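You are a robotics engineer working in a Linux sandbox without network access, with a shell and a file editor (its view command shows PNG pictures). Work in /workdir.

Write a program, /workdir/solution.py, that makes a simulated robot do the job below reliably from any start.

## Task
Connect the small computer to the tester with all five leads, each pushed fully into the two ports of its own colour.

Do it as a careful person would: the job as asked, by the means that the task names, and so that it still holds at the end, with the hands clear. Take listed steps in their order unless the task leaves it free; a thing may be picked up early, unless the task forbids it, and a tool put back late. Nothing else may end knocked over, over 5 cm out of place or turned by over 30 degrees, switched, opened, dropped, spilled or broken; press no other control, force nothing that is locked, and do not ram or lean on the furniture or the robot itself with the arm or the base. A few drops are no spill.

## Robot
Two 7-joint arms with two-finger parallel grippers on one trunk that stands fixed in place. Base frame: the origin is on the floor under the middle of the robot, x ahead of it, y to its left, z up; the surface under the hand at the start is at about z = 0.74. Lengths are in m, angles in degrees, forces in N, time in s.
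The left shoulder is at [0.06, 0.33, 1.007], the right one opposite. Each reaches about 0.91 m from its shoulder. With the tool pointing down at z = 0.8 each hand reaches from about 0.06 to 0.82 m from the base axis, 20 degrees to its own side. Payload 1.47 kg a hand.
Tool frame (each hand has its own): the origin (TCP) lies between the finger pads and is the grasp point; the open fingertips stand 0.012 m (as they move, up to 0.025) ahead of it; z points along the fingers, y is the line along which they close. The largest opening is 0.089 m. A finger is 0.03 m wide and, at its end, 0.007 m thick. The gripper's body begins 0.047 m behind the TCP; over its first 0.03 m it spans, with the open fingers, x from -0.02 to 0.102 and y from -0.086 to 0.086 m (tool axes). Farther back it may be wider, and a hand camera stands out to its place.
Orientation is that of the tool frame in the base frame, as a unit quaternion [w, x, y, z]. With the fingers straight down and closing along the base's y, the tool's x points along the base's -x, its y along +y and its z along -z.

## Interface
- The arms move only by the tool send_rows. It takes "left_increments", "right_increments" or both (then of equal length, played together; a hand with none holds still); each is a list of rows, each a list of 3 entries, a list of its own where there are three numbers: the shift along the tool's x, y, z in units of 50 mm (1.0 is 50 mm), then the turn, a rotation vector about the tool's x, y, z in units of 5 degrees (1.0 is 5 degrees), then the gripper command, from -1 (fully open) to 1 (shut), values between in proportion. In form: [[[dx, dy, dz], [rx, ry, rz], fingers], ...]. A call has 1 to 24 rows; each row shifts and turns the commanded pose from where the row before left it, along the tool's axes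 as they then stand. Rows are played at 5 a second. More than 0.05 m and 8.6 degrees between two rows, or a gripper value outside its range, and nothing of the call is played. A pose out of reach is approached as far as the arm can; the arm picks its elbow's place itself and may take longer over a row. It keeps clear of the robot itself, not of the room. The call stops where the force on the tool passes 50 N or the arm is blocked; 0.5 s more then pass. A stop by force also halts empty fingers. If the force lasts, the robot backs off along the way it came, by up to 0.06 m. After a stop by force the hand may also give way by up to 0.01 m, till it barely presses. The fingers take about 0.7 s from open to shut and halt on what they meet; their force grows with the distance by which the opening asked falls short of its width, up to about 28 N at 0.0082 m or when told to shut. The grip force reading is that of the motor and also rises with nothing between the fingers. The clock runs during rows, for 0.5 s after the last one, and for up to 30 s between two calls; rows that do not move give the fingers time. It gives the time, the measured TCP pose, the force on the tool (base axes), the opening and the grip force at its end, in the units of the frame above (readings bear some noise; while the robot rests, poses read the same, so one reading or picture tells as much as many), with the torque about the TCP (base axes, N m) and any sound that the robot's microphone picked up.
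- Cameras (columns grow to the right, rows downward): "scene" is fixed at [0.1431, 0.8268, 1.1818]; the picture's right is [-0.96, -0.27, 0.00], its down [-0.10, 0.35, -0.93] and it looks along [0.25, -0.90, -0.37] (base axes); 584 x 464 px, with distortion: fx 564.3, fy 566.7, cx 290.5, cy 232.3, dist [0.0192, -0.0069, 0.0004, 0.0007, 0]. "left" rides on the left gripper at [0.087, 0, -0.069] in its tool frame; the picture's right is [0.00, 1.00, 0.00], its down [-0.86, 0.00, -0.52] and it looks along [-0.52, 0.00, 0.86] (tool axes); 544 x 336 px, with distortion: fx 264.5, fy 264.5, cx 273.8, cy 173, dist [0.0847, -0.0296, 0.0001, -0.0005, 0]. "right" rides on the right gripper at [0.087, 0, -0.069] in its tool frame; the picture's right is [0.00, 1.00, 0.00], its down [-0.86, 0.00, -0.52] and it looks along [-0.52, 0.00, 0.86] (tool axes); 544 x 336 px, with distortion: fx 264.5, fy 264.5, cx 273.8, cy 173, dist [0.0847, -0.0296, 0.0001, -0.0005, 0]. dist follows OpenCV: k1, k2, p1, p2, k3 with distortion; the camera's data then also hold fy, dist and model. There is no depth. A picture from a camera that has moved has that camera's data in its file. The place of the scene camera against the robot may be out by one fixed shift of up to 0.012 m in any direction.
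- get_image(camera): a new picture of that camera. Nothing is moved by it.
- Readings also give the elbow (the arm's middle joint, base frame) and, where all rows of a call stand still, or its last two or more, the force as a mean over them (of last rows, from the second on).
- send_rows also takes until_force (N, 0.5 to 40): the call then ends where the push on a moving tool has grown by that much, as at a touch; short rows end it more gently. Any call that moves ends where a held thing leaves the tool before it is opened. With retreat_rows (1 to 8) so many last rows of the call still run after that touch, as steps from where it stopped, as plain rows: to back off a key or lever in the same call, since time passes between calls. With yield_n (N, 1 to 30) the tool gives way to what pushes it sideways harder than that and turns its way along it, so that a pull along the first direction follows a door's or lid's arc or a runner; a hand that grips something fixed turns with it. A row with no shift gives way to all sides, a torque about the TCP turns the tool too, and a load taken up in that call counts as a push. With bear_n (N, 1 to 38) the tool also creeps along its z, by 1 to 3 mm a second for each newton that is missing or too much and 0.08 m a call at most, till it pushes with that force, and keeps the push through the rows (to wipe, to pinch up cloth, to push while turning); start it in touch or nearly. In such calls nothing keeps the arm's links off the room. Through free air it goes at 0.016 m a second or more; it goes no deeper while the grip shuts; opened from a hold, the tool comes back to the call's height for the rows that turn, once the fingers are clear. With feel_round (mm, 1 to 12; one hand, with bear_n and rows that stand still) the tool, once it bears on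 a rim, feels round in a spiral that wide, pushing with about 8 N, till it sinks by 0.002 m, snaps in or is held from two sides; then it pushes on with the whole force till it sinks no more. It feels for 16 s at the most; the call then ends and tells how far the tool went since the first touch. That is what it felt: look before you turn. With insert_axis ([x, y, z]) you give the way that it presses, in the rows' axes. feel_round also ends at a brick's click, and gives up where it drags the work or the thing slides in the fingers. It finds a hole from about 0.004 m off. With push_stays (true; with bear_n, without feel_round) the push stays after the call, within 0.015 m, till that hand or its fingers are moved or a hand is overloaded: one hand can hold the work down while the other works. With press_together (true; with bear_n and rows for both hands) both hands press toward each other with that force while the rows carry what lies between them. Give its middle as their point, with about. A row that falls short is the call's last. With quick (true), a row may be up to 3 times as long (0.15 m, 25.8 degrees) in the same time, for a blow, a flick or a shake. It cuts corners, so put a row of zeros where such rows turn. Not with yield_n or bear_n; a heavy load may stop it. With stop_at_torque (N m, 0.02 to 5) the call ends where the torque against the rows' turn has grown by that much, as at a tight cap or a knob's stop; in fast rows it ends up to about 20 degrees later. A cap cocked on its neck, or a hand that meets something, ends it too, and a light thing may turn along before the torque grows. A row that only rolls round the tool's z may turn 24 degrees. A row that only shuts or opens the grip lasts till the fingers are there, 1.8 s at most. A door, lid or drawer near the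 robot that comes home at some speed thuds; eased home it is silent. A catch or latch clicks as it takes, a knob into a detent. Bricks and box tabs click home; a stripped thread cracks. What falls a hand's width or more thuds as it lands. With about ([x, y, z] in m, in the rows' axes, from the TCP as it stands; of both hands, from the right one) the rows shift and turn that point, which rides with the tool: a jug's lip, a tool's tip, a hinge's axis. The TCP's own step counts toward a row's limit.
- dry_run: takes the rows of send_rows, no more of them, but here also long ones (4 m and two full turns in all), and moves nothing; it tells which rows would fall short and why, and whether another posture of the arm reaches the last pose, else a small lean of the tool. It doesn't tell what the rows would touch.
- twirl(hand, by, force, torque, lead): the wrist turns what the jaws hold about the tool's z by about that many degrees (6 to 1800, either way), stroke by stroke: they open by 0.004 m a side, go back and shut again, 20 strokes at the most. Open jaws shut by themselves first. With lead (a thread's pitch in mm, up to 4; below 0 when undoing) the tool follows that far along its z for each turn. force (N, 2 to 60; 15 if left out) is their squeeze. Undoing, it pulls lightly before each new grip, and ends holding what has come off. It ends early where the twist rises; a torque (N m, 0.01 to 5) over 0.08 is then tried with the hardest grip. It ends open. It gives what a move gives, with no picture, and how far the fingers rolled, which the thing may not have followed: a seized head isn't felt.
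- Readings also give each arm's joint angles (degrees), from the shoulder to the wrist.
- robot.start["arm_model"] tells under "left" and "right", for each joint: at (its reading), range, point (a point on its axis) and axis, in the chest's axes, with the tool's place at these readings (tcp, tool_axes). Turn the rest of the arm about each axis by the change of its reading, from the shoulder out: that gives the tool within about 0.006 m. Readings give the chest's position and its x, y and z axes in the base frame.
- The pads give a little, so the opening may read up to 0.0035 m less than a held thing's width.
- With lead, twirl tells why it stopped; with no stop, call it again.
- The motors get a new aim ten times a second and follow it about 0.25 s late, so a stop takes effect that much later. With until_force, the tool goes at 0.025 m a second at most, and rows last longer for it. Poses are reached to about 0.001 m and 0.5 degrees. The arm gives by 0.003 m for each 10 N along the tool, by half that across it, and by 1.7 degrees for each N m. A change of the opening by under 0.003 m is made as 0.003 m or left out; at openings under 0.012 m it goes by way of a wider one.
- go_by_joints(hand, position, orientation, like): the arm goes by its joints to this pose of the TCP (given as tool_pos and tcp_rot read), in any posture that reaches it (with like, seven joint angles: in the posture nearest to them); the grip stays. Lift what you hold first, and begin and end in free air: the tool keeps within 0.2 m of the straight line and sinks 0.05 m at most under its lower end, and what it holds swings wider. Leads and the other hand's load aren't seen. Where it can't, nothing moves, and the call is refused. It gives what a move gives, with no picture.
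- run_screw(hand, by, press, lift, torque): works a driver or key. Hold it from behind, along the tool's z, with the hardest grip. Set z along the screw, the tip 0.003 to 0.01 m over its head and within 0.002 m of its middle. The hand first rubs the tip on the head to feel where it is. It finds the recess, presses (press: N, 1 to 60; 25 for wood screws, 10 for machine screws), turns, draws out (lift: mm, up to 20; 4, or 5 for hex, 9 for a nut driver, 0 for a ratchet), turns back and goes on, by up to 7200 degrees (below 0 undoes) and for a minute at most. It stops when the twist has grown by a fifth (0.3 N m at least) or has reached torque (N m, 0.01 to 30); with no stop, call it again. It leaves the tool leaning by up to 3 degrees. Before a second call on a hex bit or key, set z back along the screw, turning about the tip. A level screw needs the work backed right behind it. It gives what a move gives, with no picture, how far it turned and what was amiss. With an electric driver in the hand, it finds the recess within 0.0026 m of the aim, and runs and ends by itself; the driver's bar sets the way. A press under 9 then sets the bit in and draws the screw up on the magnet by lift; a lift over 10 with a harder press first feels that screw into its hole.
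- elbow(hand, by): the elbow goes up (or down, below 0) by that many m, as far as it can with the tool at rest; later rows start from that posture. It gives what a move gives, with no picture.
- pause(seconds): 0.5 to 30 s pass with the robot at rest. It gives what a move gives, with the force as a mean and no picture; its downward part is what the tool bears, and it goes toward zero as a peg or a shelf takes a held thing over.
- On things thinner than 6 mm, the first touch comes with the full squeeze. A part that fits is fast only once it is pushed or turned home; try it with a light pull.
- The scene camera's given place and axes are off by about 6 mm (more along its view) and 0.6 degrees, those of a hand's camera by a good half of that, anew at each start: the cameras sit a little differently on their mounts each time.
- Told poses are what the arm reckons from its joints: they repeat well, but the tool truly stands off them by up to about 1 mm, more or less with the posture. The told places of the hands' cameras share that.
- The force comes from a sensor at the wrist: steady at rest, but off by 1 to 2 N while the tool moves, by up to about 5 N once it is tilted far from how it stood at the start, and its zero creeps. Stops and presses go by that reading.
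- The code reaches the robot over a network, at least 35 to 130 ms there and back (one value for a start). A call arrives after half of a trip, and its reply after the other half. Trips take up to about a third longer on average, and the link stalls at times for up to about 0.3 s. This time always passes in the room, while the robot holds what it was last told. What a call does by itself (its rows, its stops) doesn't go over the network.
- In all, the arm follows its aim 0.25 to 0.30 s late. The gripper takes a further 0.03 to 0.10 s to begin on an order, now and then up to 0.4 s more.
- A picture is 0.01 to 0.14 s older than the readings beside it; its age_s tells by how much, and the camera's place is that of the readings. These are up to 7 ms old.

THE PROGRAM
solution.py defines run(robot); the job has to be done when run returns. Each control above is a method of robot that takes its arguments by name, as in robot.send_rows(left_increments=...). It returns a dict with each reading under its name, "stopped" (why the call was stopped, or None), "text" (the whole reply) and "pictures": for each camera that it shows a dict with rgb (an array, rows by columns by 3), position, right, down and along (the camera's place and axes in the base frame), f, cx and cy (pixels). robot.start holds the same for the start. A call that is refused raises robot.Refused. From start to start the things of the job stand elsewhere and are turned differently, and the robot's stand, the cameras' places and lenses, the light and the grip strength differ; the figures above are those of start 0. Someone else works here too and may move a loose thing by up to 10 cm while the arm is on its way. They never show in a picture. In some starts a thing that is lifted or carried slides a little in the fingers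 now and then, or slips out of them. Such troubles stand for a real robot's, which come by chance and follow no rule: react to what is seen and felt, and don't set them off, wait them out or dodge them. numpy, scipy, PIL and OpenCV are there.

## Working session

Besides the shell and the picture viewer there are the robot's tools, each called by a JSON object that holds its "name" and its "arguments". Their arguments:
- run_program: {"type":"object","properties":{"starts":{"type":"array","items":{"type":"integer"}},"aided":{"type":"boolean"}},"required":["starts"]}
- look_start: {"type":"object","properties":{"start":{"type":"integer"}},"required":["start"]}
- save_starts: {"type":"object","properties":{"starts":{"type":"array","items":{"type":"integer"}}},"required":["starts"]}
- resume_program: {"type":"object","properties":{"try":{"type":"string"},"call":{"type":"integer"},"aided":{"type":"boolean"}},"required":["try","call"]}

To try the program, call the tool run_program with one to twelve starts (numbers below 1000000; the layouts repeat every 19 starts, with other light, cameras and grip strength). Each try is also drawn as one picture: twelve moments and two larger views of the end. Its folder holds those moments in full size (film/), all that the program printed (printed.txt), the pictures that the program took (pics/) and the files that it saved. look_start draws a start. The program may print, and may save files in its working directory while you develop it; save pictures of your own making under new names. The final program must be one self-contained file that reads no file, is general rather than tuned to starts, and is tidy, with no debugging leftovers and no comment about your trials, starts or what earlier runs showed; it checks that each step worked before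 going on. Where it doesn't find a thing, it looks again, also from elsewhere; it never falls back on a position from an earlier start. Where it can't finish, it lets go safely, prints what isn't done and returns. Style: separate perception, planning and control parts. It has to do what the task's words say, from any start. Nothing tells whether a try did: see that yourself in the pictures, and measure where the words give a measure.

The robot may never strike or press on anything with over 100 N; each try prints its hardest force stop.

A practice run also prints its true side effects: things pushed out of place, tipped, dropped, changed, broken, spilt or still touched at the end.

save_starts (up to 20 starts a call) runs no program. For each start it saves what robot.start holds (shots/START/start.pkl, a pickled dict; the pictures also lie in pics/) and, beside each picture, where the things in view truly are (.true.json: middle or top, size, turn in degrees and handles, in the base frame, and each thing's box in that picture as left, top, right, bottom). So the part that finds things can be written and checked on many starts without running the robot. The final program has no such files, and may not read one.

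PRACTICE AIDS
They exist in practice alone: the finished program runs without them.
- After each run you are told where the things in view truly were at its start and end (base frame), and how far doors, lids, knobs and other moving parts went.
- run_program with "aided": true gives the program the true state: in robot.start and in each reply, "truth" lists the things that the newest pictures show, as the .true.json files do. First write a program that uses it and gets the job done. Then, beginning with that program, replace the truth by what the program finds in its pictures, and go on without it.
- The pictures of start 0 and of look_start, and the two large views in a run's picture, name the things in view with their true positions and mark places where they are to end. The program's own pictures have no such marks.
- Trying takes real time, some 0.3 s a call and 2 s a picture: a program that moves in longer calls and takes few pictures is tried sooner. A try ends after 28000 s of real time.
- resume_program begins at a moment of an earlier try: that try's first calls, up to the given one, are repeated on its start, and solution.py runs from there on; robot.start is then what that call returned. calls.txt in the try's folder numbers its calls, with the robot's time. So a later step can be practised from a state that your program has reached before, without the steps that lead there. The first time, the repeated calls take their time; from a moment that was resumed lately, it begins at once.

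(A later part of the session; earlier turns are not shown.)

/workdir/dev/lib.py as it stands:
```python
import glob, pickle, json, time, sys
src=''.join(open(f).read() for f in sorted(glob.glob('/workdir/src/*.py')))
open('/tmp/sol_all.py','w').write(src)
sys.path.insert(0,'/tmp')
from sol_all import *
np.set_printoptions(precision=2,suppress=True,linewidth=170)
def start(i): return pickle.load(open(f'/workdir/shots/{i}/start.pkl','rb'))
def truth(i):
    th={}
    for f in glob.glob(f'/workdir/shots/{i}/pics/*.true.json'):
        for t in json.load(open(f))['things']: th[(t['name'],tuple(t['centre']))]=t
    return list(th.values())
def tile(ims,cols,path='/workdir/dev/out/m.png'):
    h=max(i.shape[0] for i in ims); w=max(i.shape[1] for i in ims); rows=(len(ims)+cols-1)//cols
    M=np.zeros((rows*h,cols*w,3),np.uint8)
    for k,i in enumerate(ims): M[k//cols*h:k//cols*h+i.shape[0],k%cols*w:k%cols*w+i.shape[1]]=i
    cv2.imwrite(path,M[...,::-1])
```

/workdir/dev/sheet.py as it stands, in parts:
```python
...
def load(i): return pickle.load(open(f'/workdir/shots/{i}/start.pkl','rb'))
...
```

{"name": "run_program", "arguments": {"starts": [4,5,6,7,8,9,10,11,12,13,15,18], "aided": true}}

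```text
start 4: the program ran to its end; ended at 34 s after 23 calls; force stops 0; side effects: none; picture: runs/009_start4/film.png
truly, at the start (base frame, m): white keyboard lead middle [0.382, -0.153, 0.742]; white keyboard plug middle [0.365, 0.106, 0.745], turned 4.0 degrees; white keyboard plug middle [0.399, -0.412, 0.745], turned -176.0 degrees; blue video lead middle [0.431, 0.012, 0.742]; blue video plug middle [0.448, 0.258, 0.745], turned -4.0 degrees; blue video plug middle [0.413, -0.235, 0.745], turned 176.0 degrees; red power lead middle [0.504, -0.176, 0.744]; red power plug middle [0.554, 0.076, 0.746], turned -18.0 degrees; red power plug middle [0.495, -0.434, 0.746], turned 174.0 degrees; yellow network lead middle [0.516, -0.142, 0.743]; yellow network plug middle [0.476, 0.104, 0.747], turned 12.0 degrees; yellow network plug middle [0.579, -0.383, 0.747], turned -163.0 degrees; green sound lead middle [0.51, -0.084, 0.744]; green sound plug middle [0.54, 0.175, 0.745], turned -4.0 degrees; green sound plug middle [0.51, -0.34, 0.746], turned -164.0 degrees; tester middle [0.658, -0.2, 0.8], turned -92.0 degrees
truly, at the end (base frame, m): white keyboard lead middle [0.382, -0.153, 0.742]; white keyboard plug middle [0.365, 0.106, 0.745], turned 4.0 degrees; white keyboard plug middle [0.399, -0.412, 0.745], turned -176.0 degrees; blue video lead middle [0.431, 0.012, 0.742]; blue video plug middle [0.448, 0.258, 0.745], turned -4.0 degrees; blue video plug middle [0.413, -0.235, 0.745], turned 176.0 degrees; red power lead middle [0.504, -0.176, 0.744]; red power plug middle [0.554, 0.076, 0.746], turned -18.0 degrees; red power plug middle [0.495, -0.434, 0.746], turned 174.0 degrees; yellow network lead middle [0.516,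 -0.142, 0.743]; yellow network plug middle [0.476, 0.104, 0.747], turned 12.0 degrees; yellow network plug middle [0.579, -0.383, 0.747], turned -163.0 degrees; green sound lead middle [0.51, -0.084, 0.744]; green sound plug middle [0.54, 0.175, 0.745], turned -4.0 degrees; green sound plug middle [0.51, -0.34, 0.746], turned -164.0 degrees; new board middle [0.475, 0.485, 0.759], turned -90.0 degrees
left [580.29  98.59 779.28   3.63] [-0.47 -1.04 -9.26 -0.12 -0.09 -0.  ] 398 0.07986686199999982
[-18.9, 52.6, 68.7, 76.7, -25.4, 103.0, -131.3]
right [ 567.88 -197.86  780.13   -2.47] [-0.63 -6.52  5.11  0.18  0.06  0.07] 407 0.099057065
[143.7, -43.6, -110.3, 90.5, -22.5, 100.4, -141.4]

start 5: the program ran to its end; ended at 36 s after 27 calls; force stops 0; side effects: none; picture: runs/009_start5/film.png
truly, at the start (base frame, m): white keyboard lead middle [0.325, -0.136, 0.742]; white keyboard plug middle [0.305, 0.123, 0.745], turned 4.0 degrees; white keyboard plug middle [0.343, -0.395, 0.745], turned -176.0 degrees; blue video lead middle [0.294, 0.022, 0.742]; blue video plug middle [0.306, 0.269, 0.745], turned -3.0 degrees; blue video plug middle [0.282, -0.225, 0.745], turned 177.0 degrees; red power lead middle [0.415, -0.104, 0.742]; red power plug middle [0.38, 0.154, 0.746], turned 8.0 degrees; red power plug middle [0.451, -0.361, 0.746], turned -172.0 degrees; yellow network lead middle [0.417, 0.018, 0.743]; yellow network plug middle [0.378, 0.264, 0.747], turned 9.0 degrees; yellow network plug middle [0.454, -0.229, 0.747], turned -175.0 degrees; green sound lead middle [0.456, -0.027, 0.742]; green sound plug middle [0.443, 0.235, 0.745], turned 3.0 degrees; green sound plug middle [0.467, -0.289, 0.745], turned 177.0 degrees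; tester middle [0.621, -0.22, 0.8], turned -91.0 degrees
truly, at the end (base frame, m): white keyboard lead middle [0.325, -0.136, 0.742]; white keyboard plug middle [0.305, 0.123, 0.745], turned 4.0 degrees; white keyboard plug middle [0.343, -0.395, 0.745], turned -176.0 degrees; blue video lead middle [0.294, 0.022, 0.742]; blue video plug middle [0.306, 0.269, 0.745], turned -3.0 degrees; blue video plug middle [0.282, -0.225, 0.745], turned 177.0 degrees; red power lead middle [0.415, -0.104, 0.742]; red power plug middle [0.38, 0.154, 0.746], turned 8.0 degrees; red power plug middle [0.451, -0.361, 0.746], turned -172.0 degrees; yellow network lead middle [0.417, 0.018, 0.743]; yellow network plug middle [0.378, 0.264, 0.747], turned 9.0 degrees; yellow network plug middle [0.454, -0.229, 0.747], turned -175.0 degrees; green sound lead middle [0.456, -0.027, 0.742]; green sound plug middle [0.443, 0.235, 0.745], turned 3.0 degrees; green sound plug middle [0.467, -0.289, 0.745], turned 177.0 degrees; new board middle [0.425, 0.485, 0.759], turned -90.0 degrees
left [536.1   80.44 779.26   7.67] [-2.05  3.93  1.59 -0.32 -0.5   0.35] 398 0.08813647200000019
[45.1, 27.6, -23.5, 87.2, 21.6, 97.0, -161.8]
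right [ 530.79 -218.38  780.96   -1.27] [ 2.43  1.74 -1.   -0.02 -0.06  0.53] 400 0.08022209299999972
[131.4, -41.0, -101.7, 101.8, -22.4, 97.9, -141.1]

start 6: the program ran to its end; ended at 31 s after 23 calls; force stops 0; side effects: none; picture: runs/009_start6/film.png
truly, at the start (base frame, m): white keyboard lead middle [0.282, -0.002, 0.742]; white keyboard plug middle [0.291, 0.257, 0.745], turned -2.0 degrees; white keyboard plug middle [0.275, -0.261, 0.745], turned 178.0 degrees; blue video lead middle [0.238, -0.07, 0.742]; blue video plug middle [0.229, 0.176, 0.745], turned -3.0 degrees; blue video plug middle [0.241, -0.316, 0.745], turned 173.0 degrees; red power lead middle [0.398, -0.135, 0.743]; red power plug middle [0.356, 0.119, 0.746], turned 9.0 degrees; red power plug middle [0.43, -0.392, 0.746], turned -173.0 degrees; yellow network lead middle [0.411, -0.059, 0.743]; yellow network plug middle [0.406, 0.185, 0.747], turned 0.0 degrees; yellow network plug middle [0.393, -0.301, 0.747], turned -177.0 degrees; green sound lead middle [0.484, 0.024, 0.742]; green sound plug middle [0.508, 0.285, 0.745], turned -5.0 degrees; green sound plug middle [0.461, -0.237, 0.745], turned 175.0 degrees; tester middle [0.579, -0.217, 0.8], turned -89.0 degrees
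truly, at the end (base frame, m): white keyboard lead middle [0.282, -0.002, 0.742]; white keyboard plug middle [0.291, 0.257, 0.745], turned -2.0 degrees; white keyboard plug middle [0.275, -0.261, 0.745], turned 178.0 degrees; blue video lead middle [0.238, -0.07, 0.742]; blue video plug middle [0.229, 0.176, 0.745], turned -3.0 degrees; blue video plug middle [0.241, -0.316, 0.745], turned 173.0 degrees; red power lead middle [0.398, -0.135, 0.743]; red power plug middle [0.356, 0.119, 0.746], turned 9.0 degrees; red power plug middle [0.43, -0.392, 0.746], turned -173.0 degrees; yellow network lead middle [0.411, -0.059, 0.743]; yellow network plug middle [0.406, 0.185, 0.747], turned 0.0 degrees; yellow network plug middle [0.393, -0.301, 0.747], turned -177.0 degrees; green sound lead middle [0.484, 0.024, 0.742]; green sound plug middle [0.508, 0.285, 0.745], turned -5.0 degrees; green sound plug middle [0.461, -0.237, 0.745], turned 175.0 degrees; new board middle [0.375, 0.485, 0.759], turned -90.0 degrees
left [491.25  72.59 779.07  -4.3 ] [ 1.2  -2.16  3.39  0.11  0.05 -0.06] 397 0.08235132500000009
[61.1, 20.3, -39.0, 100.7, 23.1, 93.8, -164.2]
right [ 488.84 -218.71  778.58    1.33] [-1.66 -3.77  3.26 -0.08  0.52 -0.13] 402 0.08161896400000002
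[120.7, -33.2, -95.7, 113.0, -17.1, 92.7, -144.0]

start 7: the program ran to its end; ended at 35 s after 23 calls; force stops 0; side effects: none; picture: runs/009_start7/film.png
truly, at the start (base frame, m): white keyboard lead middle [0.354, 0.006, 0.742]; white keyboard plug middle [0.372, 0.264, 0.745], turned -4.0 degrees; white keyboard plug middle [0.335, -0.253, 0.745], turned 176.0 degrees; blue video lead middle [0.476, -0.064, 0.744]; blue video plug middle [0.479, 0.168, 0.745], turned -24.0 degrees; blue video plug middle [0.512, -0.304, 0.745], turned -177.0 degrees; red power lead middle [0.446, -0.135, 0.744]; red power plug middle [0.506, 0.106, 0.746], turned -31.0 degrees; red power plug middle [0.424, -0.391, 0.746], turned 169.0 degrees; yellow network lead middle [0.436, 0.029, 0.743]; yellow network plug middle [0.454, 0.278, 0.747], turned 0.0 degrees; yellow network plug middle [0.426, -0.221, 0.747], turned 174.0 degrees; green sound lead middle [0.425, 0.057, 0.744]; green sound plug middle [0.41, 0.306, 0.745], turned 5.0 degrees; green sound plug middle [0.494, -0.152, 0.746], turned -120.0 degrees; small computer middle [0.634, 0.065, 0.779], turned -94.0 degrees
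truly, at the end (base frame, m): white keyboard lead middle [0.354, 0.006, 0.742]; white keyboard plug middle [0.372, 0.264, 0.745], turned -4.0 degrees; white keyboard plug middle [0.335, -0.253, 0.745], turned 176.0 degrees; blue video lead middle [0.476, -0.064, 0.744]; blue video plug middle [0.479, 0.168, 0.745], turned -24.0 degrees; blue video plug middle [0.512, -0.304, 0.745], turned -177.0 degrees; red power lead middle [0.446, -0.135, 0.744]; red power plug middle [0.506, 0.106, 0.746], turned -31.0 degrees; red power plug middle [0.424, -0.391, 0.746], turned 169.0 degrees; yellow network lead middle [0.436, 0.029, 0.743]; yellow network plug middle [0.454, 0.278, 0.747], turned 0.0 degrees; yellow network plug middle [0.426, -0.221, 0.747], turned 174.0 degrees; green sound lead middle [0.425, 0.057, 0.744]; green sound plug middle [0.41, 0.306, 0.745], turned 5.0 degrees; green sound plug middle [0.494, -0.152, 0.746], turned -120.0 degrees; new board middle [0.425, 0.485, 0.759], turned -90.0 degrees
left [542.79  70.94 779.81  -3.37] [-0.43  1.81  1.27 -0.11  0.23 -0.44] 397 0.10511845200000014
[-23.5, 48.8, 72.0, 87.0, -22.7, 98.1, -128.6]
right [ 550.8  -214.27  779.      0.46] [-3.27  0.64  7.55 -0.03  0.52 -0.46] 405 0.08945875400000003
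[136.2, -41.2, -106.5, 97.0, -22.4, 98.7, -142.7]

start 8: the program ran to its end; ended at 31 s after 23 calls; force stops 0; side effects: none; picture: runs/009_start8/film.png
truly, at the start (base frame, m): white keyboard lead middle [0.328, -0.136, 0.742]; white keyboard plug middle [0.287, 0.12, 0.745], turned 9.0 degrees; white keyboard plug middle [0.369, -0.392, 0.745], turned -171.0 degrees; blue video lead middle [0.268, 0.038, 0.742]; blue video plug middle [0.232, 0.283, 0.745], turned 8.0 degrees; blue video plug middle [0.304, -0.206, 0.745], turned -172.0 degrees; red power lead middle [0.361, 0.024, 0.742]; red power plug middle [0.365, 0.283, 0.746], turned -1.0 degrees; red power plug middle [0.381, -0.233, 0.746], turned -166.0 degrees; yellow network lead middle [0.392, -0.05, 0.743]; yellow network plug middle [0.393, 0.2, 0.747], turned 0.0 degrees; yellow network plug middle [0.392, -0.299, 0.747], turned 179.0 degrees; green sound lead middle [0.429, -0.039, 0.742]; green sound plug middle [0.438, 0.223, 0.745], turned -2.0 degrees; green sound plug middle [0.422, -0.301, 0.745], turned 178.0 degrees; small computer middle [0.583, 0.083, 0.779], turned -89.0 degrees
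truly, at the end (base frame, m): white keyboard lead middle [0.328, -0.136, 0.742]; white keyboard plug middle [0.287, 0.12, 0.745], turned 9.0 degrees; white keyboard plug middle [0.369, -0.392, 0.745], turned -171.0 degrees; blue video lead middle [0.268, 0.038, 0.742]; blue video plug middle [0.232, 0.283, 0.745], turned 8.0 degrees; blue video plug middle [0.304, -0.206, 0.745], turned -172.0 degrees; red power lead middle [0.361, 0.024, 0.742]; red power plug middle [0.365, 0.283, 0.746], turned -1.0 degrees; red power plug middle [0.381, -0.233, 0.746], turned -166.0 degrees; yellow network lead middle [0.392, -0.05, 0.743]; yellow network plug middle [0.393, 0.2, 0.747], turned 0.0 degrees; yellow network plug middle [0.392, -0.299, 0.747], turned 179.0 degrees; green sound lead middle [0.429, -0.039, 0.742]; green sound plug middle [0.438, 0.223, 0.745], turned -2.0 degrees; green sound plug middle [0.422, -0.301, 0.745], turned 178.0 degrees; scrap tray middle [0.5, 0.482, 0.754], turned -90.0 degrees
left [492.86  81.23 779.01   1.24] [-0.53  0.7   1.03 -0.08 -0.2  -0.12] 399 0.08789247099999997
[54.2, 19.3, -30.6, 100.2, 21.2, 93.0, -162.1]
right [ 473.78 -217.59  781.71   -1.7 ] [-2.28  3.    3.87 -0.13  0.3  -0.34] 399 0.11847342799999994
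[118.0, -29.6, -93.5, 115.7, -13.8, 91.6, -145.3]

start 9: the program ran to its end; ended at 33 s after 23 calls; force stops 0; side effects: none; picture: runs/009_start9/film.png
truly, at the start (base frame, m): white keyboard lead middle [0.308, -0.061, 0.742]; white keyboard plug middle [0.326, 0.198, 0.745], turned -4.0 degrees; white keyboard plug middle [0.289, -0.32, 0.745], turned 176.0 degrees; blue video lead middle [0.338, -0.164, 0.742]; blue video plug middle [0.354, 0.083, 0.745], turned -4.0 degrees; blue video plug middle [0.323, -0.411, 0.745], turned 176.0 degrees; red power lead middle [0.41, -0.05, 0.742]; red power plug middle [0.424, 0.21, 0.746], turned -3.0 degrees; red power plug middle [0.399, -0.31, 0.746], turned 177.0 degrees; yellow network lead middle [0.435, -0.169, 0.743]; yellow network plug middle [0.421, 0.08, 0.747], turned 3.0 degrees; yellow network plug middle [0.445, -0.418, 0.747], turned -177.0 degrees; green sound lead middle [0.491, -0.109, 0.742]; green sound plug middle [0.469, 0.152, 0.745], turned 5.0 degrees; green sound plug middle [0.515, -0.37, 0.745], turned -175.0 degrees; small computer middle [0.64, 0.025, 0.779], turned -90.0 degrees
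truly, at the end (base frame, m): white keyboard lead middle [0.308, -0.061, 0.742]; white keyboard plug middle [0.326, 0.198, 0.745], turned -4.0 degrees; white keyboard plug middle [0.289, -0.32, 0.745], turned 176.0 degrees; blue video lead middle [0.338, -0.164, 0.742]; blue video plug middle [0.354, 0.083, 0.745], turned -4.0 degrees; blue video plug middle [0.323, -0.411, 0.745], turned 176.0 degrees; red power lead middle [0.41, -0.05, 0.742]; red power plug middle [0.424, 0.21, 0.746], turned -3.0 degrees; red power plug middle [0.399, -0.31, 0.746], turned 177.0 degrees; yellow network lead middle [0.435, -0.169, 0.743]; yellow network plug middle [0.421, 0.08, 0.747], turned 3.0 degrees; yellow network plug middle [0.445, -0.418, 0.747], turned -177.0 degrees; green sound lead middle [0.491, -0.109, 0.742]; green sound plug middle [0.469, 0.152, 0.745], turned 5.0 degrees; green sound plug middle [0.515, -0.37, 0.745], turned -175.0 degrees; pink foam pad middle [0.425, 0.435, 0.743], turned -90.0 degrees
left [550.18  25.89 779.75   0.38] [ 1.02 -1.18 -1.92 -0.24  0.24 -0.19] 401 0.107849745
[-11.0, 50.7, 65.6, 77.0, -21.1, 99.3, -126.9]
right [ 543.71 -261.34  778.81    2.53] [-3.36 -1.12 -6.28 -0.1   0.42  0.04] 396 0.0869160200000001
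[126.9, -40.8, -102.8, 100.7, -24.7, 99.5, -146.6]

start 10: the program ran to its end; ended at 34 s after 23 calls; force stops 0; side effects: none; picture: runs/009_start10/film.png
truly, at the start (base frame, m): white keyboard lead middle [0.344, 0.075, 0.742]; white keyboard plug middle [0.36, 0.334, 0.745], turned -4.0 degrees; white keyboard plug middle [0.328, -0.184, 0.745], turned 176.0 degrees; blue video lead middle [0.375, -0.117, 0.743]; blue video plug middle [0.372, 0.125, 0.745], turned -3.0 degrees; blue video plug middle [0.398, -0.36, 0.745], turned -177.0 degrees; red power lead middle [0.405, 0.039, 0.743]; red power plug middle [0.39, 0.298, 0.746], turned 3.0 degrees; red power plug middle [0.475, -0.206, 0.749], turned -150.0 degrees; yellow network lead middle [0.466, -0.103, 0.743]; yellow network plug middle [0.464, 0.146, 0.747], turned 0.0 degrees; yellow network plug middle [0.468, -0.353, 0.747], turned -180.0 degrees; green sound lead middle [0.444, 0.106, 0.743]; green sound plug middle [0.411, 0.366, 0.745], turned 7.0 degrees; green sound plug middle [0.481, -0.154, 0.745], turned -171.0 degrees; small computer middle [0.64, 0.125, 0.779], turned -90.0 degrees
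truly, at the end (base frame, m): white keyboard lead middle [0.344, 0.075, 0.742]; white keyboard plug middle [0.36, 0.334, 0.745], turned -4.0 degrees; white keyboard plug middle [0.328, -0.184, 0.745], turned 176.0 degrees; blue video lead middle [0.375, -0.117, 0.743]; blue video plug middle [0.372, 0.125, 0.745], turned -3.0 degrees; blue video plug middle [0.398, -0.36, 0.745], turned -177.0 degrees; red power lead middle [0.405, 0.039, 0.743]; red power plug middle [0.39, 0.298, 0.746], turned 3.0 degrees; red power plug middle [0.475, -0.206, 0.749], turned -150.0 degrees; yellow network lead middle [0.466, -0.103, 0.743]; yellow network plug middle [0.464, 0.146, 0.747], turned 0.0 degrees; yellow network plug middle [0.468, -0.353, 0.747], turned -180.0 degrees; green sound lead middle [0.444, 0.106, 0.743]; green sound plug middle [0.411, 0.366, 0.745], turned 7.0 degrees; green sound plug middle [0.481, -0.154, 0.745], turned -171.0 degrees; new board middle [0.425, 0.535, 0.759], turned -90.0 degrees
left [549.44 125.23 779.64   0.39] [ -2.03   0.41 -10.01   0.03   0.1   -0.5 ] 393 0.11205288899999988
[152.7, -41.2, -114.0, 90.8, -17.5, 96.6, -137.2]
right [ 533.98 -147.24  779.85   -0.16] [ 0.83  0.27 -4.58  0.04 -0.05 -0.33] 400 0.09925449399999997
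[141.9, -47.5, -101.2, 96.5, -24.8, 98.1, -131.8]

start 11: the program ran to its end; ended at 31 s after 23 calls; force stops 0; side effects: none; picture: runs/009_start11/film.png
truly, at the start (base frame, m): white keyboard lead middle [0.269, -0.126, 0.742]; white keyboard plug middle [0.241, 0.131, 0.745], turned 14.0 degrees; blue video lead middle [0.321, -0.126, 0.742]; blue video plug middle [0.328, 0.12, 0.745], turned 1.0 degrees; blue video plug middle [0.317, -0.374, 0.745], turned 178.0 degrees; red power lead middle [0.328, 0.041, 0.744]; red power plug middle [0.25, 0.284, 0.746], turned 13.0 degrees; red power plug middle [0.365, -0.21, 0.746], turned 178.0 degrees; yellow network lead middle [0.403, -0.008, 0.743]; yellow network plug middle [0.402, 0.242, 0.747], turned 0.0 degrees; yellow network plug middle [0.405, -0.257, 0.747], turned -180.0 degrees; green sound lead middle [0.445, -0.01, 0.742]; green sound plug middle [0.447, 0.252, 0.745], turned 0.0 degrees; green sound plug middle [0.445, -0.272, 0.745], turned 180.0 degrees; tester middle [0.573, -0.219, 0.8], turned -88.0 degrees; small computer middle [0.566, 0.07, 0.779], turned -88.0 degrees
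truly, at the end (base frame, m): white keyboard lead middle [0.269, -0.126, 0.742]; white keyboard plug middle [0.241, 0.131, 0.745], turned 14.0 degrees; blue video lead middle [0.321, -0.126, 0.742]; blue video plug middle [0.328, 0.12, 0.745], turned 1.0 degrees; blue video plug middle [0.317, -0.374, 0.745], turned 178.0 degrees; red power lead middle [0.328, 0.041, 0.744]; red power plug middle [0.25, 0.284, 0.746], turned 13.0 degrees; red power plug middle [0.365, -0.21, 0.746], turned 178.0 degrees; yellow network lead middle [0.403, -0.008, 0.743]; yellow network plug middle [0.402, 0.242, 0.747], turned 0.0 degrees; yellow network plug middle [0.405, -0.257, 0.747], turned -180.0 degrees; green sound lead middle [0.445, -0.01, 0.742]; green sound plug middle [0.447, 0.252, 0.745], turned 0.0 degrees; green sound plug middle [0.445, -0.272, 0.745], turned 180.0 degrees; new board middle [0.375, 0.485, 0.759], turned -90.0 degrees; pink foam pad middle [0.375, 0.485, 0.743], turned -90.0 degrees
left [476.85  66.8  779.23   1.7 ] [ 4.47  1.27  2.94 -0.14 -0.55  0.3 ] 396 0.11254075100000005
[46.1, 16.1, -18.1, 102.6, 18.6, 90.5, -157.3]
right [ 482.48 -220.09  779.17    2.39] [-3.07 -1.05  5.17 -0.45  0.41  0.01] 404 0.09042668400000009
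[118.2, -31.6, -94.4, 114.7, -16.2, 92.1, -145.2]

start 12: the program ran to its end; ended at 32 s after 23 calls; force stops 0; side effects: none; picture: runs/009_start12/film.png
truly, at the start (base frame, m): white keyboard lead middle [0.392, -0.246, 0.743]; white keyboard plug middle [0.314, 0.002, 0.745], turned 18.0 degrees; white keyboard plug middle [0.456, -0.497, 0.745], turned -167.0 degrees; blue video lead middle [0.354, -0.104, 0.742]; blue video plug middle [0.371, 0.143, 0.745], turned -3.0 degrees; blue video plug middle [0.339, -0.352, 0.745], turned 176.0 degrees; red power lead middle [0.459, -0.181, 0.742]; red power plug middle [0.464, 0.078, 0.746], turned -1.0 degrees; red power plug middle [0.455, -0.441, 0.746], turned 179.0 degrees; yellow network lead middle [0.538, -0.051, 0.743]; yellow network plug middle [0.58, 0.195, 0.747], turned -8.0 degrees; yellow network plug middle [0.509, -0.297, 0.747], turned 179.0 degrees; green sound lead middle [0.53, -0.226, 0.742]; green sound plug middle [0.542, 0.025, 0.745], turned -20.0 degrees; green sound plug middle [0.524, -0.485, 0.745], turned 177.0 degrees; tester middle [0.668, -0.331, 0.8], turned -95.0 degrees
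truly, at the end (base frame, m): white keyboard lead middle [0.392, -0.246, 0.743]; white keyboard plug middle [0.314, 0.002, 0.745], turned 18.0 degrees; white keyboard plug middle [0.456, -0.497, 0.745], turned -167.0 degrees; blue video lead middle [0.354, -0.104, 0.742]; blue video plug middle [0.371, 0.143, 0.745], turned -3.0 degrees; blue video plug middle [0.339, -0.352, 0.745], turned 176.0 degrees; red power lead middle [0.459, -0.181, 0.742]; red power plug middle [0.464, 0.078, 0.746], turned -1.0 degrees; red power plug middle [0.455, -0.441, 0.746], turned 179.0 degrees; yellow network lead middle [0.538, -0.051, 0.743]; yellow network plug middle [0.58, 0.195, 0.747], turned -8.0 degrees; yellow network plug middle [0.509, -0.297, 0.747], turned 179.0 degrees; green sound lead middle [0.53, -0.226, 0.742]; green sound plug middle [0.542, 0.025, 0.745], turned -20.0 degrees; green sound plug middle [0.524, -0.485, 0.745], turned 177.0 degrees; new board middle [0.475, 0.385, 0.759], turned -90.0 degrees
left [576.66 -40.7  779.24   4.01] [-0.2   2.3   4.31  0.13  0.26 -0.39] 399 0.07818451999999998
[29.0, 51.0, 10.1, 47.7, 10.5, 106.7, -142.2]
right [ 577.59 -322.27  779.42   -5.15] [ 0.39 -1.92 -1.71  0.04 -0.11  0.12] 397 0.07816594999999982
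[127.9, -49.9, -101.6, 91.2, -33.3, 107.1, -147.8]

start 13: the program ran to its end; ended at 32 s after 23 calls; force stops 0; side effects: none; picture: runs/009_start13/film.png
truly, at the start (base frame, m): white keyboard lead middle [0.304, 0.095, 0.742]; white keyboard plug middle [0.285, 0.354, 0.745], turned 4.0 degrees; white keyboard plug middle [0.324, -0.164, 0.745], turned -176.0 degrees; blue video lead middle [0.396, 0.066, 0.743]; blue video plug middle [0.409, 0.313, 0.745], turned -4.0 degrees; blue video plug middle [0.397, -0.182, 0.747], turned -177.0 degrees; red power lead middle [0.381, -0.022, 0.743]; red power plug middle [0.383, 0.231, 0.746], turned -13.0 degrees; red power plug middle [0.387, -0.278, 0.746], turned -180.0 degrees; yellow network lead middle [0.506, -0.115, 0.743]; yellow network plug middle [0.475, 0.133, 0.747], turned 5.0 degrees; yellow network plug middle [0.551, -0.36, 0.747], turned -168.0 degrees; green sound lead middle [0.447, -0.031, 0.742]; green sound plug middle [0.457, 0.231, 0.745], turned -2.0 degrees; green sound plug middle [0.439, -0.293, 0.745], turned 178.0 degrees; small computer middle [0.637, 0.123, 0.779], turned -90.0 degrees
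truly, at the end (base frame, m): white keyboard lead middle [0.304, 0.095, 0.742]; white keyboard plug middle [0.285, 0.354, 0.745], turned 4.0 degrees; white keyboard plug middle [0.324, -0.164, 0.745], turned -176.0 degrees; blue video lead middle [0.396, 0.066, 0.743]; blue video plug middle [0.409, 0.313, 0.745], turned -4.0 degrees; blue video plug middle [0.397, -0.182, 0.747], turned -177.0 degrees; red power lead middle [0.381, -0.022, 0.743]; red power plug middle [0.383, 0.231, 0.746], turned -13.0 degrees; red power plug middle [0.387, -0.278, 0.746], turned -180.0 degrees; yellow network lead middle [0.506, -0.115, 0.743]; yellow network plug middle [0.475, 0.133, 0.747], turned 5.0 degrees; yellow network plug middle [0.551, -0.36, 0.747], turned -168.0 degrees; green sound lead middle [0.447, -0.031, 0.742]; green sound plug middle [0.457, 0.231, 0.745], turned -2.0 degrees; green sound plug middle [0.439, -0.293, 0.745], turned 178.0 degrees; new board middle [0.425, 0.535, 0.759], turned -90.0 degrees
left [547.26 123.49 777.24  -0.48] [-4.08 -1.83  9.14  0.05  0.09  0.19] 397 0.09181767600000001
[150.8, -43.3, -110.9, 91.6, -19.7, 96.8, -135.5]
right [ 527.98 -159.61  780.69   -3.26] [-1.18  0.66 -1.48  0.01  0.29 -0.34] 403 0.11070993799999984
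[143.7, -36.5, -110.0, 99.1, -15.6, 94.4, -139.6]

start 15: the program ran to its end; ended at 18 s after 12 calls; force stops 0; side effects: none; picture: runs/009_start15/film.png
truly, at the start (base frame, m): white keyboard lead middle [0.469, -0.131, 0.743]; white keyboard plug middle [0.486, 0.127, 0.745], turned -10.0 degrees; white keyboard plug middle [0.46, -0.391, 0.745], turned 178.0 degrees; blue video lead middle [0.534, 0.018, 0.742]; blue video plug middle [0.56, 0.265, 0.745], turned -6.0 degrees; blue video plug middle [0.51, -0.228, 0.745], turned 175.0 degrees; red power lead middle [0.513, 0.005, 0.743]; red power plug middle [0.448, 0.255, 0.746], turned 11.0 degrees; red power plug middle [0.569, -0.246, 0.746], turned 180.0 degrees; yellow network lead middle [0.613, -0.157, 0.744]; yellow network plug middle [0.559, 0.084, 0.747], turned 21.0 degrees; yellow network plug middle [0.629, -0.405, 0.747], turned -178.0 degrees; green sound lead middle [0.607, 0.04, 0.742]; green sound plug middle [0.603, 0.301, 0.745], turned 1.0 degrees; green sound plug middle [0.615, -0.221, 0.745], turned -176.0 degrees; tester middle [0.767, -0.227, 0.8], turned -92.0 degrees
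truly, at the end (base frame, m): white keyboard lead middle [0.469, -0.131, 0.743]; white keyboard plug middle [0.486, 0.127, 0.745], turned -10.0 degrees; white keyboard plug middle [0.46, -0.391, 0.745], turned 178.0 degrees; blue video lead middle [0.534, 0.018, 0.742]; blue video plug middle [0.56, 0.265, 0.745], turned -6.0 degrees; blue video plug middle [0.51, -0.228, 0.745], turned 175.0 degrees; red power lead middle [0.513, 0.005, 0.743]; red power plug middle [0.448, 0.255, 0.746], turned 11.0 degrees; red power plug middle [0.569, -0.246, 0.746], turned 180.0 degrees; yellow network lead middle [0.613, -0.157, 0.744]; yellow network plug middle [0.559, 0.084, 0.747], turned 21.0 degrees; yellow network plug middle [0.629, -0.405, 0.747], turned -178.0 degrees; green sound lead middle [0.607, 0.04, 0.742]; green sound plug middle [0.603, 0.301, 0.745], turned 1.0 degrees; green sound plug middle [0.615, -0.221, 0.745], turned -176.0 degrees; small computer middle [0.764, 0.062, 0.779], turned -88.0 degrees
left [673.94  57.33 779.75   2.45] [-2.17 -1.72  6.86  0.29  0.48  0.03] 399 0.10689930299999983
Traceback (most recent call last):
  File "solution.py", line 803, in run
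    try: _run(REC)
         ~~~~^^^^^
  File "solution.py", line 777, in run
    a.move(pose); robot.tag='over'; a.look()
    ~~~~~~^^^^^^
  File "solution.py", line 743, in move
    raise Setback(f"the {self.hand} arm fell short ({stopped or 'out of reach'})")
<run_path>.Setback: the left arm fell short (out of reach)
Traceback (most recent call last):
  File "solution.py", line 803, in run
    try: _run(REC)
         ~~~~^^^^^
  File "solution.py", line 777, in run
    a.move(pose); robot.tag='over'; a.look()
    ~~~~~~^^^^^^
  File "solution.py", line 743, in move
    raise Setback(f"the {self.hand} arm fell short ({stopped or 'out of reach'})")
<run_path>.Setback: the left arm fell short (out of reach)

start 18: the program ran to its end; ended at 22 s after 15 calls; force stops 0; side effects: none; picture: runs/009_start18/film.png
truly, at the start (base frame, m): white keyboard lead middle [0.4, -0.163, 0.742]; white keyboard plug middle [0.385, 0.094, 0.745], turned 17.0 degrees; white keyboard plug middle [0.382, -0.423, 0.745], turned 176.0 degrees; blue video lead middle [0.321, -0.028, 0.742]; blue video plug middle [0.286, 0.217, 0.745], turned 8.0 degrees; blue video plug middle [0.357, -0.273, 0.745], turned -172.0 degrees; red power lead middle [0.428, -0.116, 0.742]; red power plug middle [0.465, 0.142, 0.746], turned -7.0 degrees; red power plug middle [0.4, -0.375, 0.746], turned 174.0 degrees; yellow network lead middle [0.486, -0.037, 0.744]; yellow network plug middle [0.49, 0.206, 0.747], turned 11.0 degrees; yellow network plug middle [0.456, -0.277, 0.747], turned -175.0 degrees; green sound lead middle [0.483, -0.17, 0.742]; green sound plug middle [0.467, 0.09, 0.745], turned -1.0 degrees; green sound plug middle [0.505, -0.431, 0.745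], turned -176.0 degrees; tester middle [0.626, -0.263, 0.8], turned -92.0 degrees
truly, at the end (base frame, m): white keyboard lead middle [0.4, -0.163, 0.742]; white keyboard plug middle [0.385, 0.094, 0.745], turned 17.0 degrees; white keyboard plug middle [0.382, -0.423, 0.745], turned 176.0 degrees; blue video lead middle [0.321, -0.028, 0.742]; blue video plug middle [0.286, 0.217, 0.745], turned 8.0 degrees; blue video plug middle [0.357, -0.273, 0.745], turned -172.0 degrees; red power lead middle [0.428, -0.116, 0.742]; red power plug middle [0.465, 0.142, 0.746], turned -7.0 degrees; red power plug middle [0.4, -0.375, 0.746], turned 174.0 degrees; yellow network lead middle [0.486, -0.037, 0.744]; yellow network plug middle [0.49, 0.206, 0.747], turned 11.0 degrees; yellow network plug middle [0.456, -0.277, 0.747], turned -175.0 degrees; green sound lead middle [0.483, -0.17, 0.742]; green sound plug middle [0.467, 0.09, 0.745], turned -1.0 degrees; green sound plug middle [0.505, -0.431, 0.745], turned -176.0 degrees; tester middle [0.626, -0.263, 0.8], turned -92.0 degrees
left [532.73  18.95 778.9    3.29] [-2.78 -0.79  3.43 -0.15  0.23 -0.06] 396 0.107710784
[30.8, 29.9, 0.8, 81.5, 15.2, 95.2, -150.2]
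Traceback (most recent call last):
  File "solution.py", line 803, in run
    try: _run(REC)
         ~~~~^^^^^
  File "solution.py", line 771, in run
    a.move(pose); robot.tag='cal'; views.append(a.look())
    ~~~~~~^^^^^^
  File "solution.py", line 743, in move
    raise Setback(f"the {self.hand} arm fell short ({stopped or 'out of reach'})")
<run_path>.Setback: the right arm fell short (out of reach)
Traceback (most recent call last):
  File "solution.py", line 803, in run
    try: _run(REC)
         ~~~~^^^^^
  File "solution.py", line 771, in run
    a.move(pose); robot.tag='cal'; views.append(a.look())
    ~~~~~~^^^^^^
  File "solution.py", line 743, in move
    raise Setback(f"the {self.hand} arm fell short ({stopped or 'out of reach'})")
<run_path>.Setback: the right arm fell short (out of reach)
```

```bash
cd /workdir; python - <<'EOF'
import sys; sys.path.insert(0,'dev')
from lib import *
ims=[]
for d in sorted(glob.glob('/workdir/runs/008_*')):
    L=pickle.load(open(d+'/log.pkl','rb'))
    ims+=[np.asarray(e['picture']['rgb']) for e in L if e['tag']=='over']
tile(ims,4)
EOF
```

```text
(no output)
```

View /workdir/dev/out/m.png

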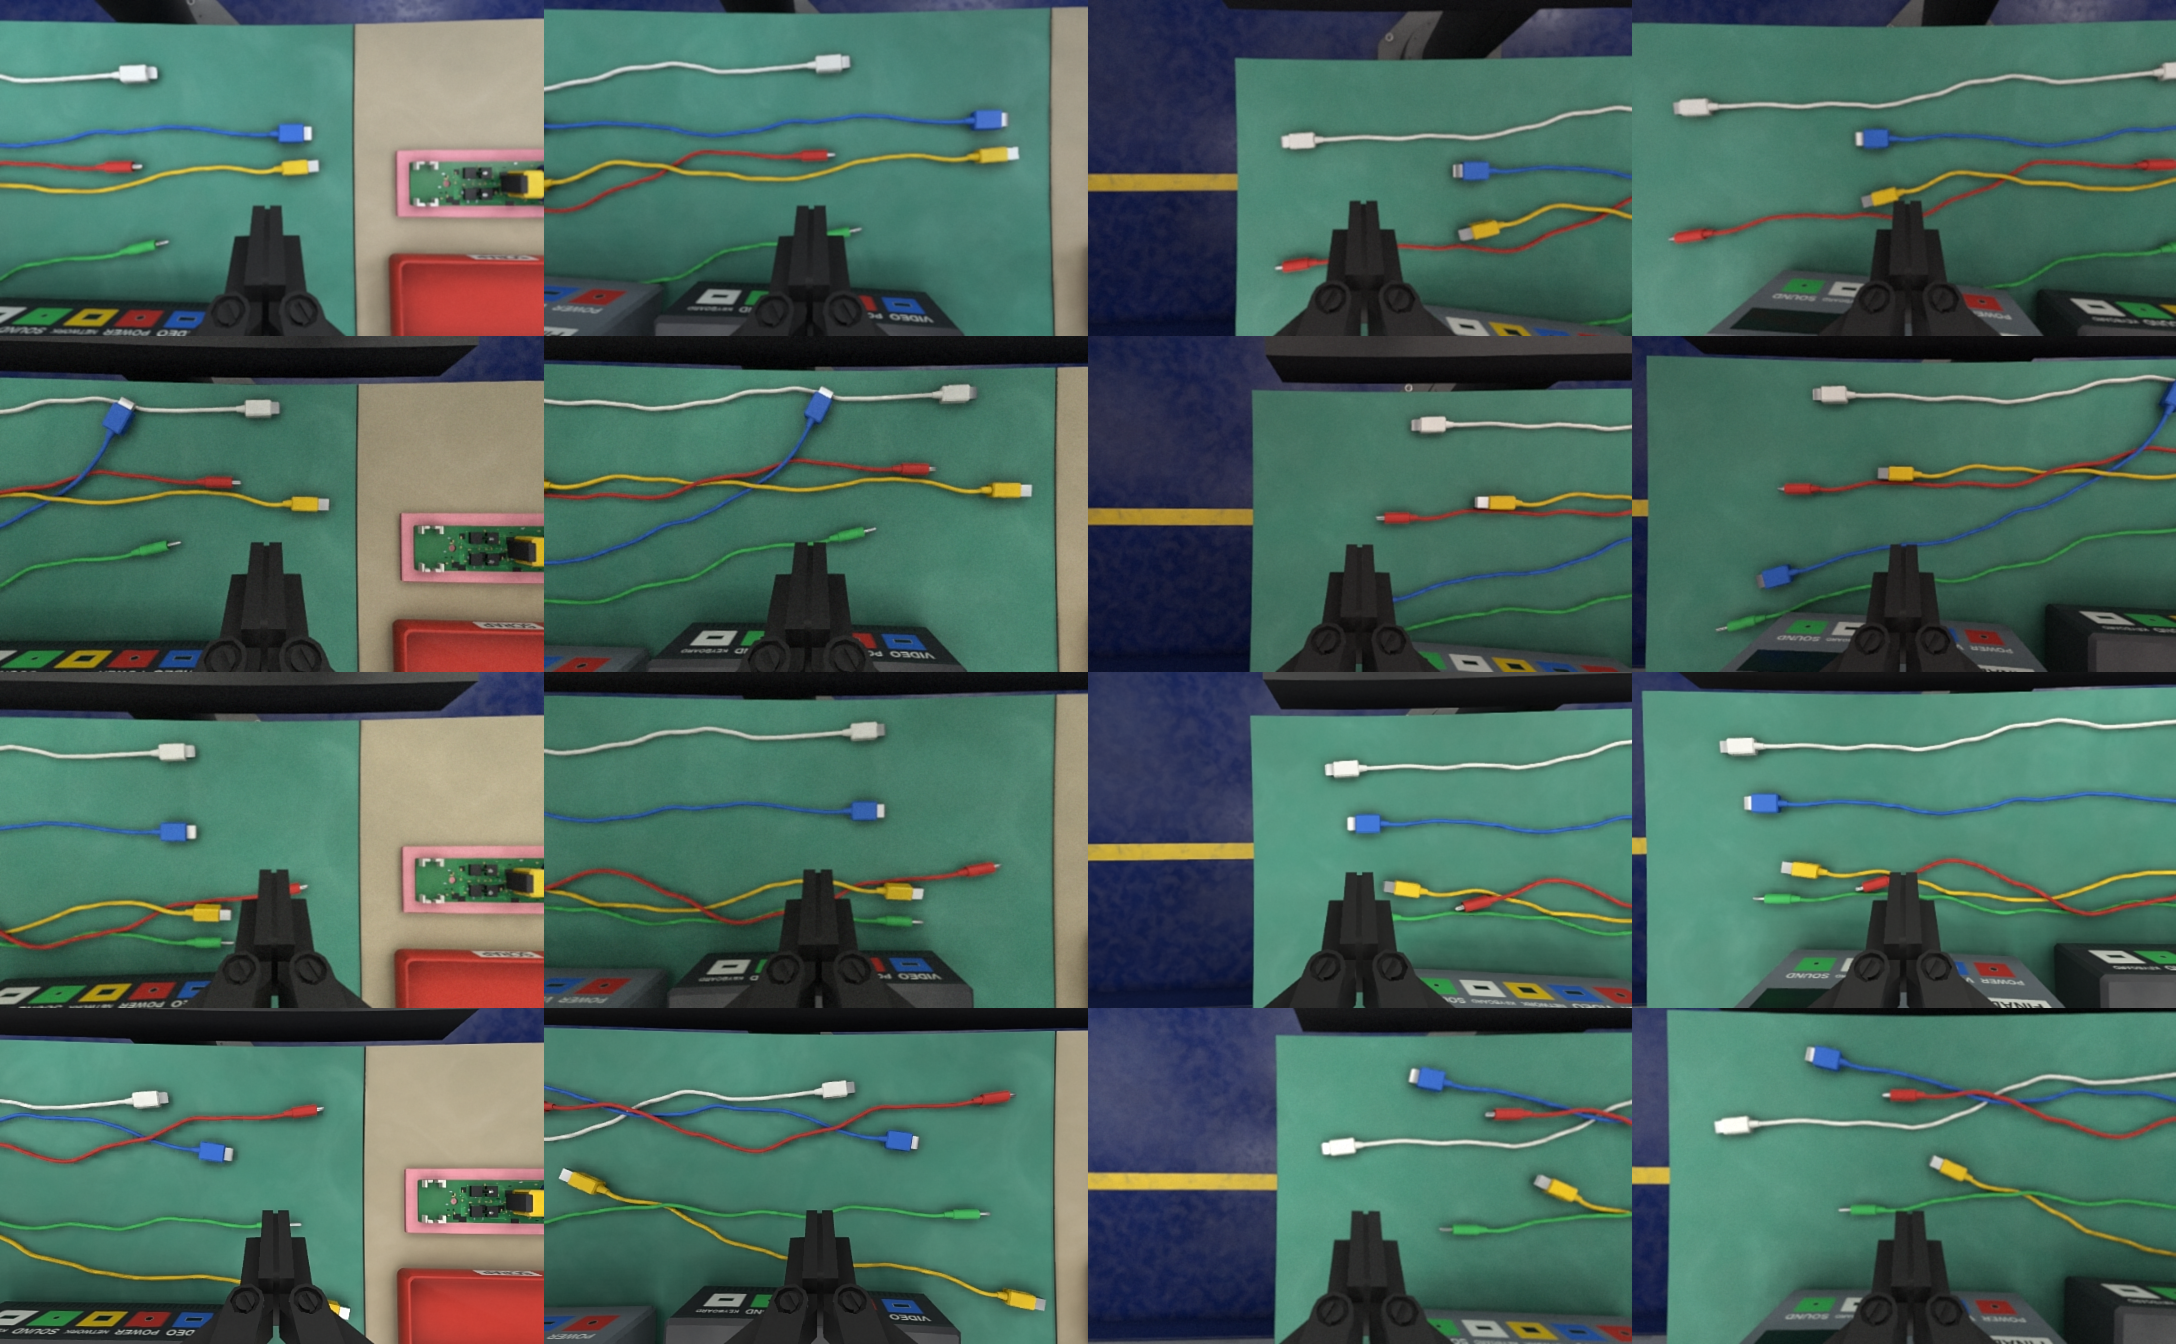

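```bash
cd /workdir; tail -3 runs/009_start18/calls.txt | cut -c1-600; tail -2 runs/009_start15/calls.txt | cut -c1-600; python - <<'EOF'
import sys; sys.path.insert(0,'dev')
from lib import *
s=start(0)
for h in ('left','right'):
    m=s['arm_model'][h]
    print(h, m if not isinstance(m,dict) else {k:v for k,v in m.items()})
for st in (18,15):
    L=pickle.load(open(f'/workdir/runs/009_start{st}/log.pkl','rb'))
    for e in L: print(st,e['cam'],e['tag'],e['readings'][e['cam']+'_joint angles'],e['readings'][e['cam']+'_tool_pos'])
    print(start(st)['right_joint angles'],start(st)['left_joint angles'])
EOF
```

```text
13 19.5 s send_rows
14 19.6 s get_image
15 21.8 s send_rows
11 16.2 s get_image
12 17.5 s send_rows
left {'at': [37.66, -19.66, -14.48, 115.77, -4.9, 83.36, -155.39], 'range': [[-175.0, 175.0], [-116.0, 118.0], [-175.0, 175.0], [-3.0, 181.0], [-175.0, 175.0], [-95.0, 178.0], [-175.0, 175.0]], 'point': [[0.06, 0.33, 0.0], [0.06, 0.33, 0.0], [-0.018, 0.3902, 0.2759], [0.0279, 0.3714, 0.293], [0.3481, 0.2322, 0.33], [0.3481, 0.2322, 0.33], [0.4172, 0.2007, 0.2329]], 'axis': [[0.0, 0.0, -1.0], [0.611, 0.7916, 0.0], [0.2664, -0.2056, -0.9417], [0.4053, 0.9103, -0.0841], [-0.9034, 0.4129, 0.116], [0.4158, 0.9095, 0.0008], [0.0001, -0.0009, 1.0]], 'slides': [False, False, False, False, False, False, False], 'tcp': [0.4172, 0.2008, 0.0831], 'tool_axes': [[-1.0, -0.0006, 0.0001], [-0.0006, 1.0, 0.0009], [-0.0001, 0.0009, -1.0]]}
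right {'at': [81.76, -26.95, -49.29, 122.17, -20.61, 77.01, -139.48], 'range': [[-175.0, 175.0], [-116.0, 118.0], [-175.0, 175.0], [-3.0, 181.0], [-175.0, 175.0], [-95.0, 178.0], [-175.0, 175.0]], 'point': [[0.06, -0.33, 0.0], [0.06, -0.33, 0.0], [0.041, -0.4614, 0.2612], [0.0847, -0.4369, 0.2767], [0.3684, -0.23, 0.2705], [0.3684, -0.23, 0.2705], [0.4261, -0.1805, 0.1735]], 'axis': [[0.0, 0.0, 1.0], [-0.9897, 0.1433, 0.0], [-0.065, -0.4486, 0.8914], [-0.5486, 0.7622, 0.3436], [0.7402, 0.6339, -0.2244], [-0.6504, 0.7596, 0.0006], [0.0, 0.0007, -1.0]], 'slides': [False, False, False, False, False, False, False], 'tcp': [0.4261, -0.1804, 0.0237], 'tool_axes': [[-1.0, -0.0008, 0.0], [-0.0008, 1.0, 0.0007], [0.0, 0.0007, -1.0]]}
18 left cal [30.1, 17.1, 4.8, 99.5, 1.5, 67.4, -143.0] [0.4974, 0.0194, 0.9371]
18 left cal [48.5, 18.1, 0.2, 109.4, -27.7, 54.3, -76.6] [0.4697, -0.0268, 0.8866]
18 left cal [33.9, -1.6, -0.3, 141.9, -2.6, 17.6, -175.9] [0.4648, 0.0621, 0.8871]
18 left over [24.3, 11.5, -6.8, 107.7, 10.2, 90.5, -164.8] [0.4209, 0.1711, 0.9355]
18 left over [30.8, 29.9, 0.8, 81.5, 15.2, 95.2, -150.2] [0.4511, 0.0123, 0.9353]
18 right cal [-89.8, -31.2, 87.7, 117.5, 32.5, 72.8, 166.4] [0.5025, -0.2571, 0.9373]
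[-69.1, -28.7, 51.0, 122.8, 22.5, 77.2, 153.0] [32.8, -10.0, 6.3, 109.1, 1.2, 80.9, -141.0]
15 left search [38.1, -36.5, -6.8, 148.1, -12.3, 58.5, -142.1] [0.3599, 0.1797, 0.9901]
15 left cal [29.5, 45.8, -10.0, 54.9, 9.3, 84.4, -156.8] [0.6513, 0.0525, 0.9373]
15 left cal [57.0, 37.2, -27.7, 86.8, -5.9, 52.4, -104.0] [0.6228, 0.0071, 0.8874]
15 left cal [-17.8, 24.6, 41.8, 114.0, -24.0, 27.1, -175.1] [0.6193, 0.095, 0.8876]
15 left over [-9.8, 44.5, 34.9, 64.4, -12.7, 106.9, -157.6] [0.5661, 0.2108, 0.9356]
[82.2, -25.9, -50.2, 123.1, -20.2, 75.1, -139.6] [39.0, -17.7, -15.1, 122.7, -4.7, 74.4, -154.2]
```

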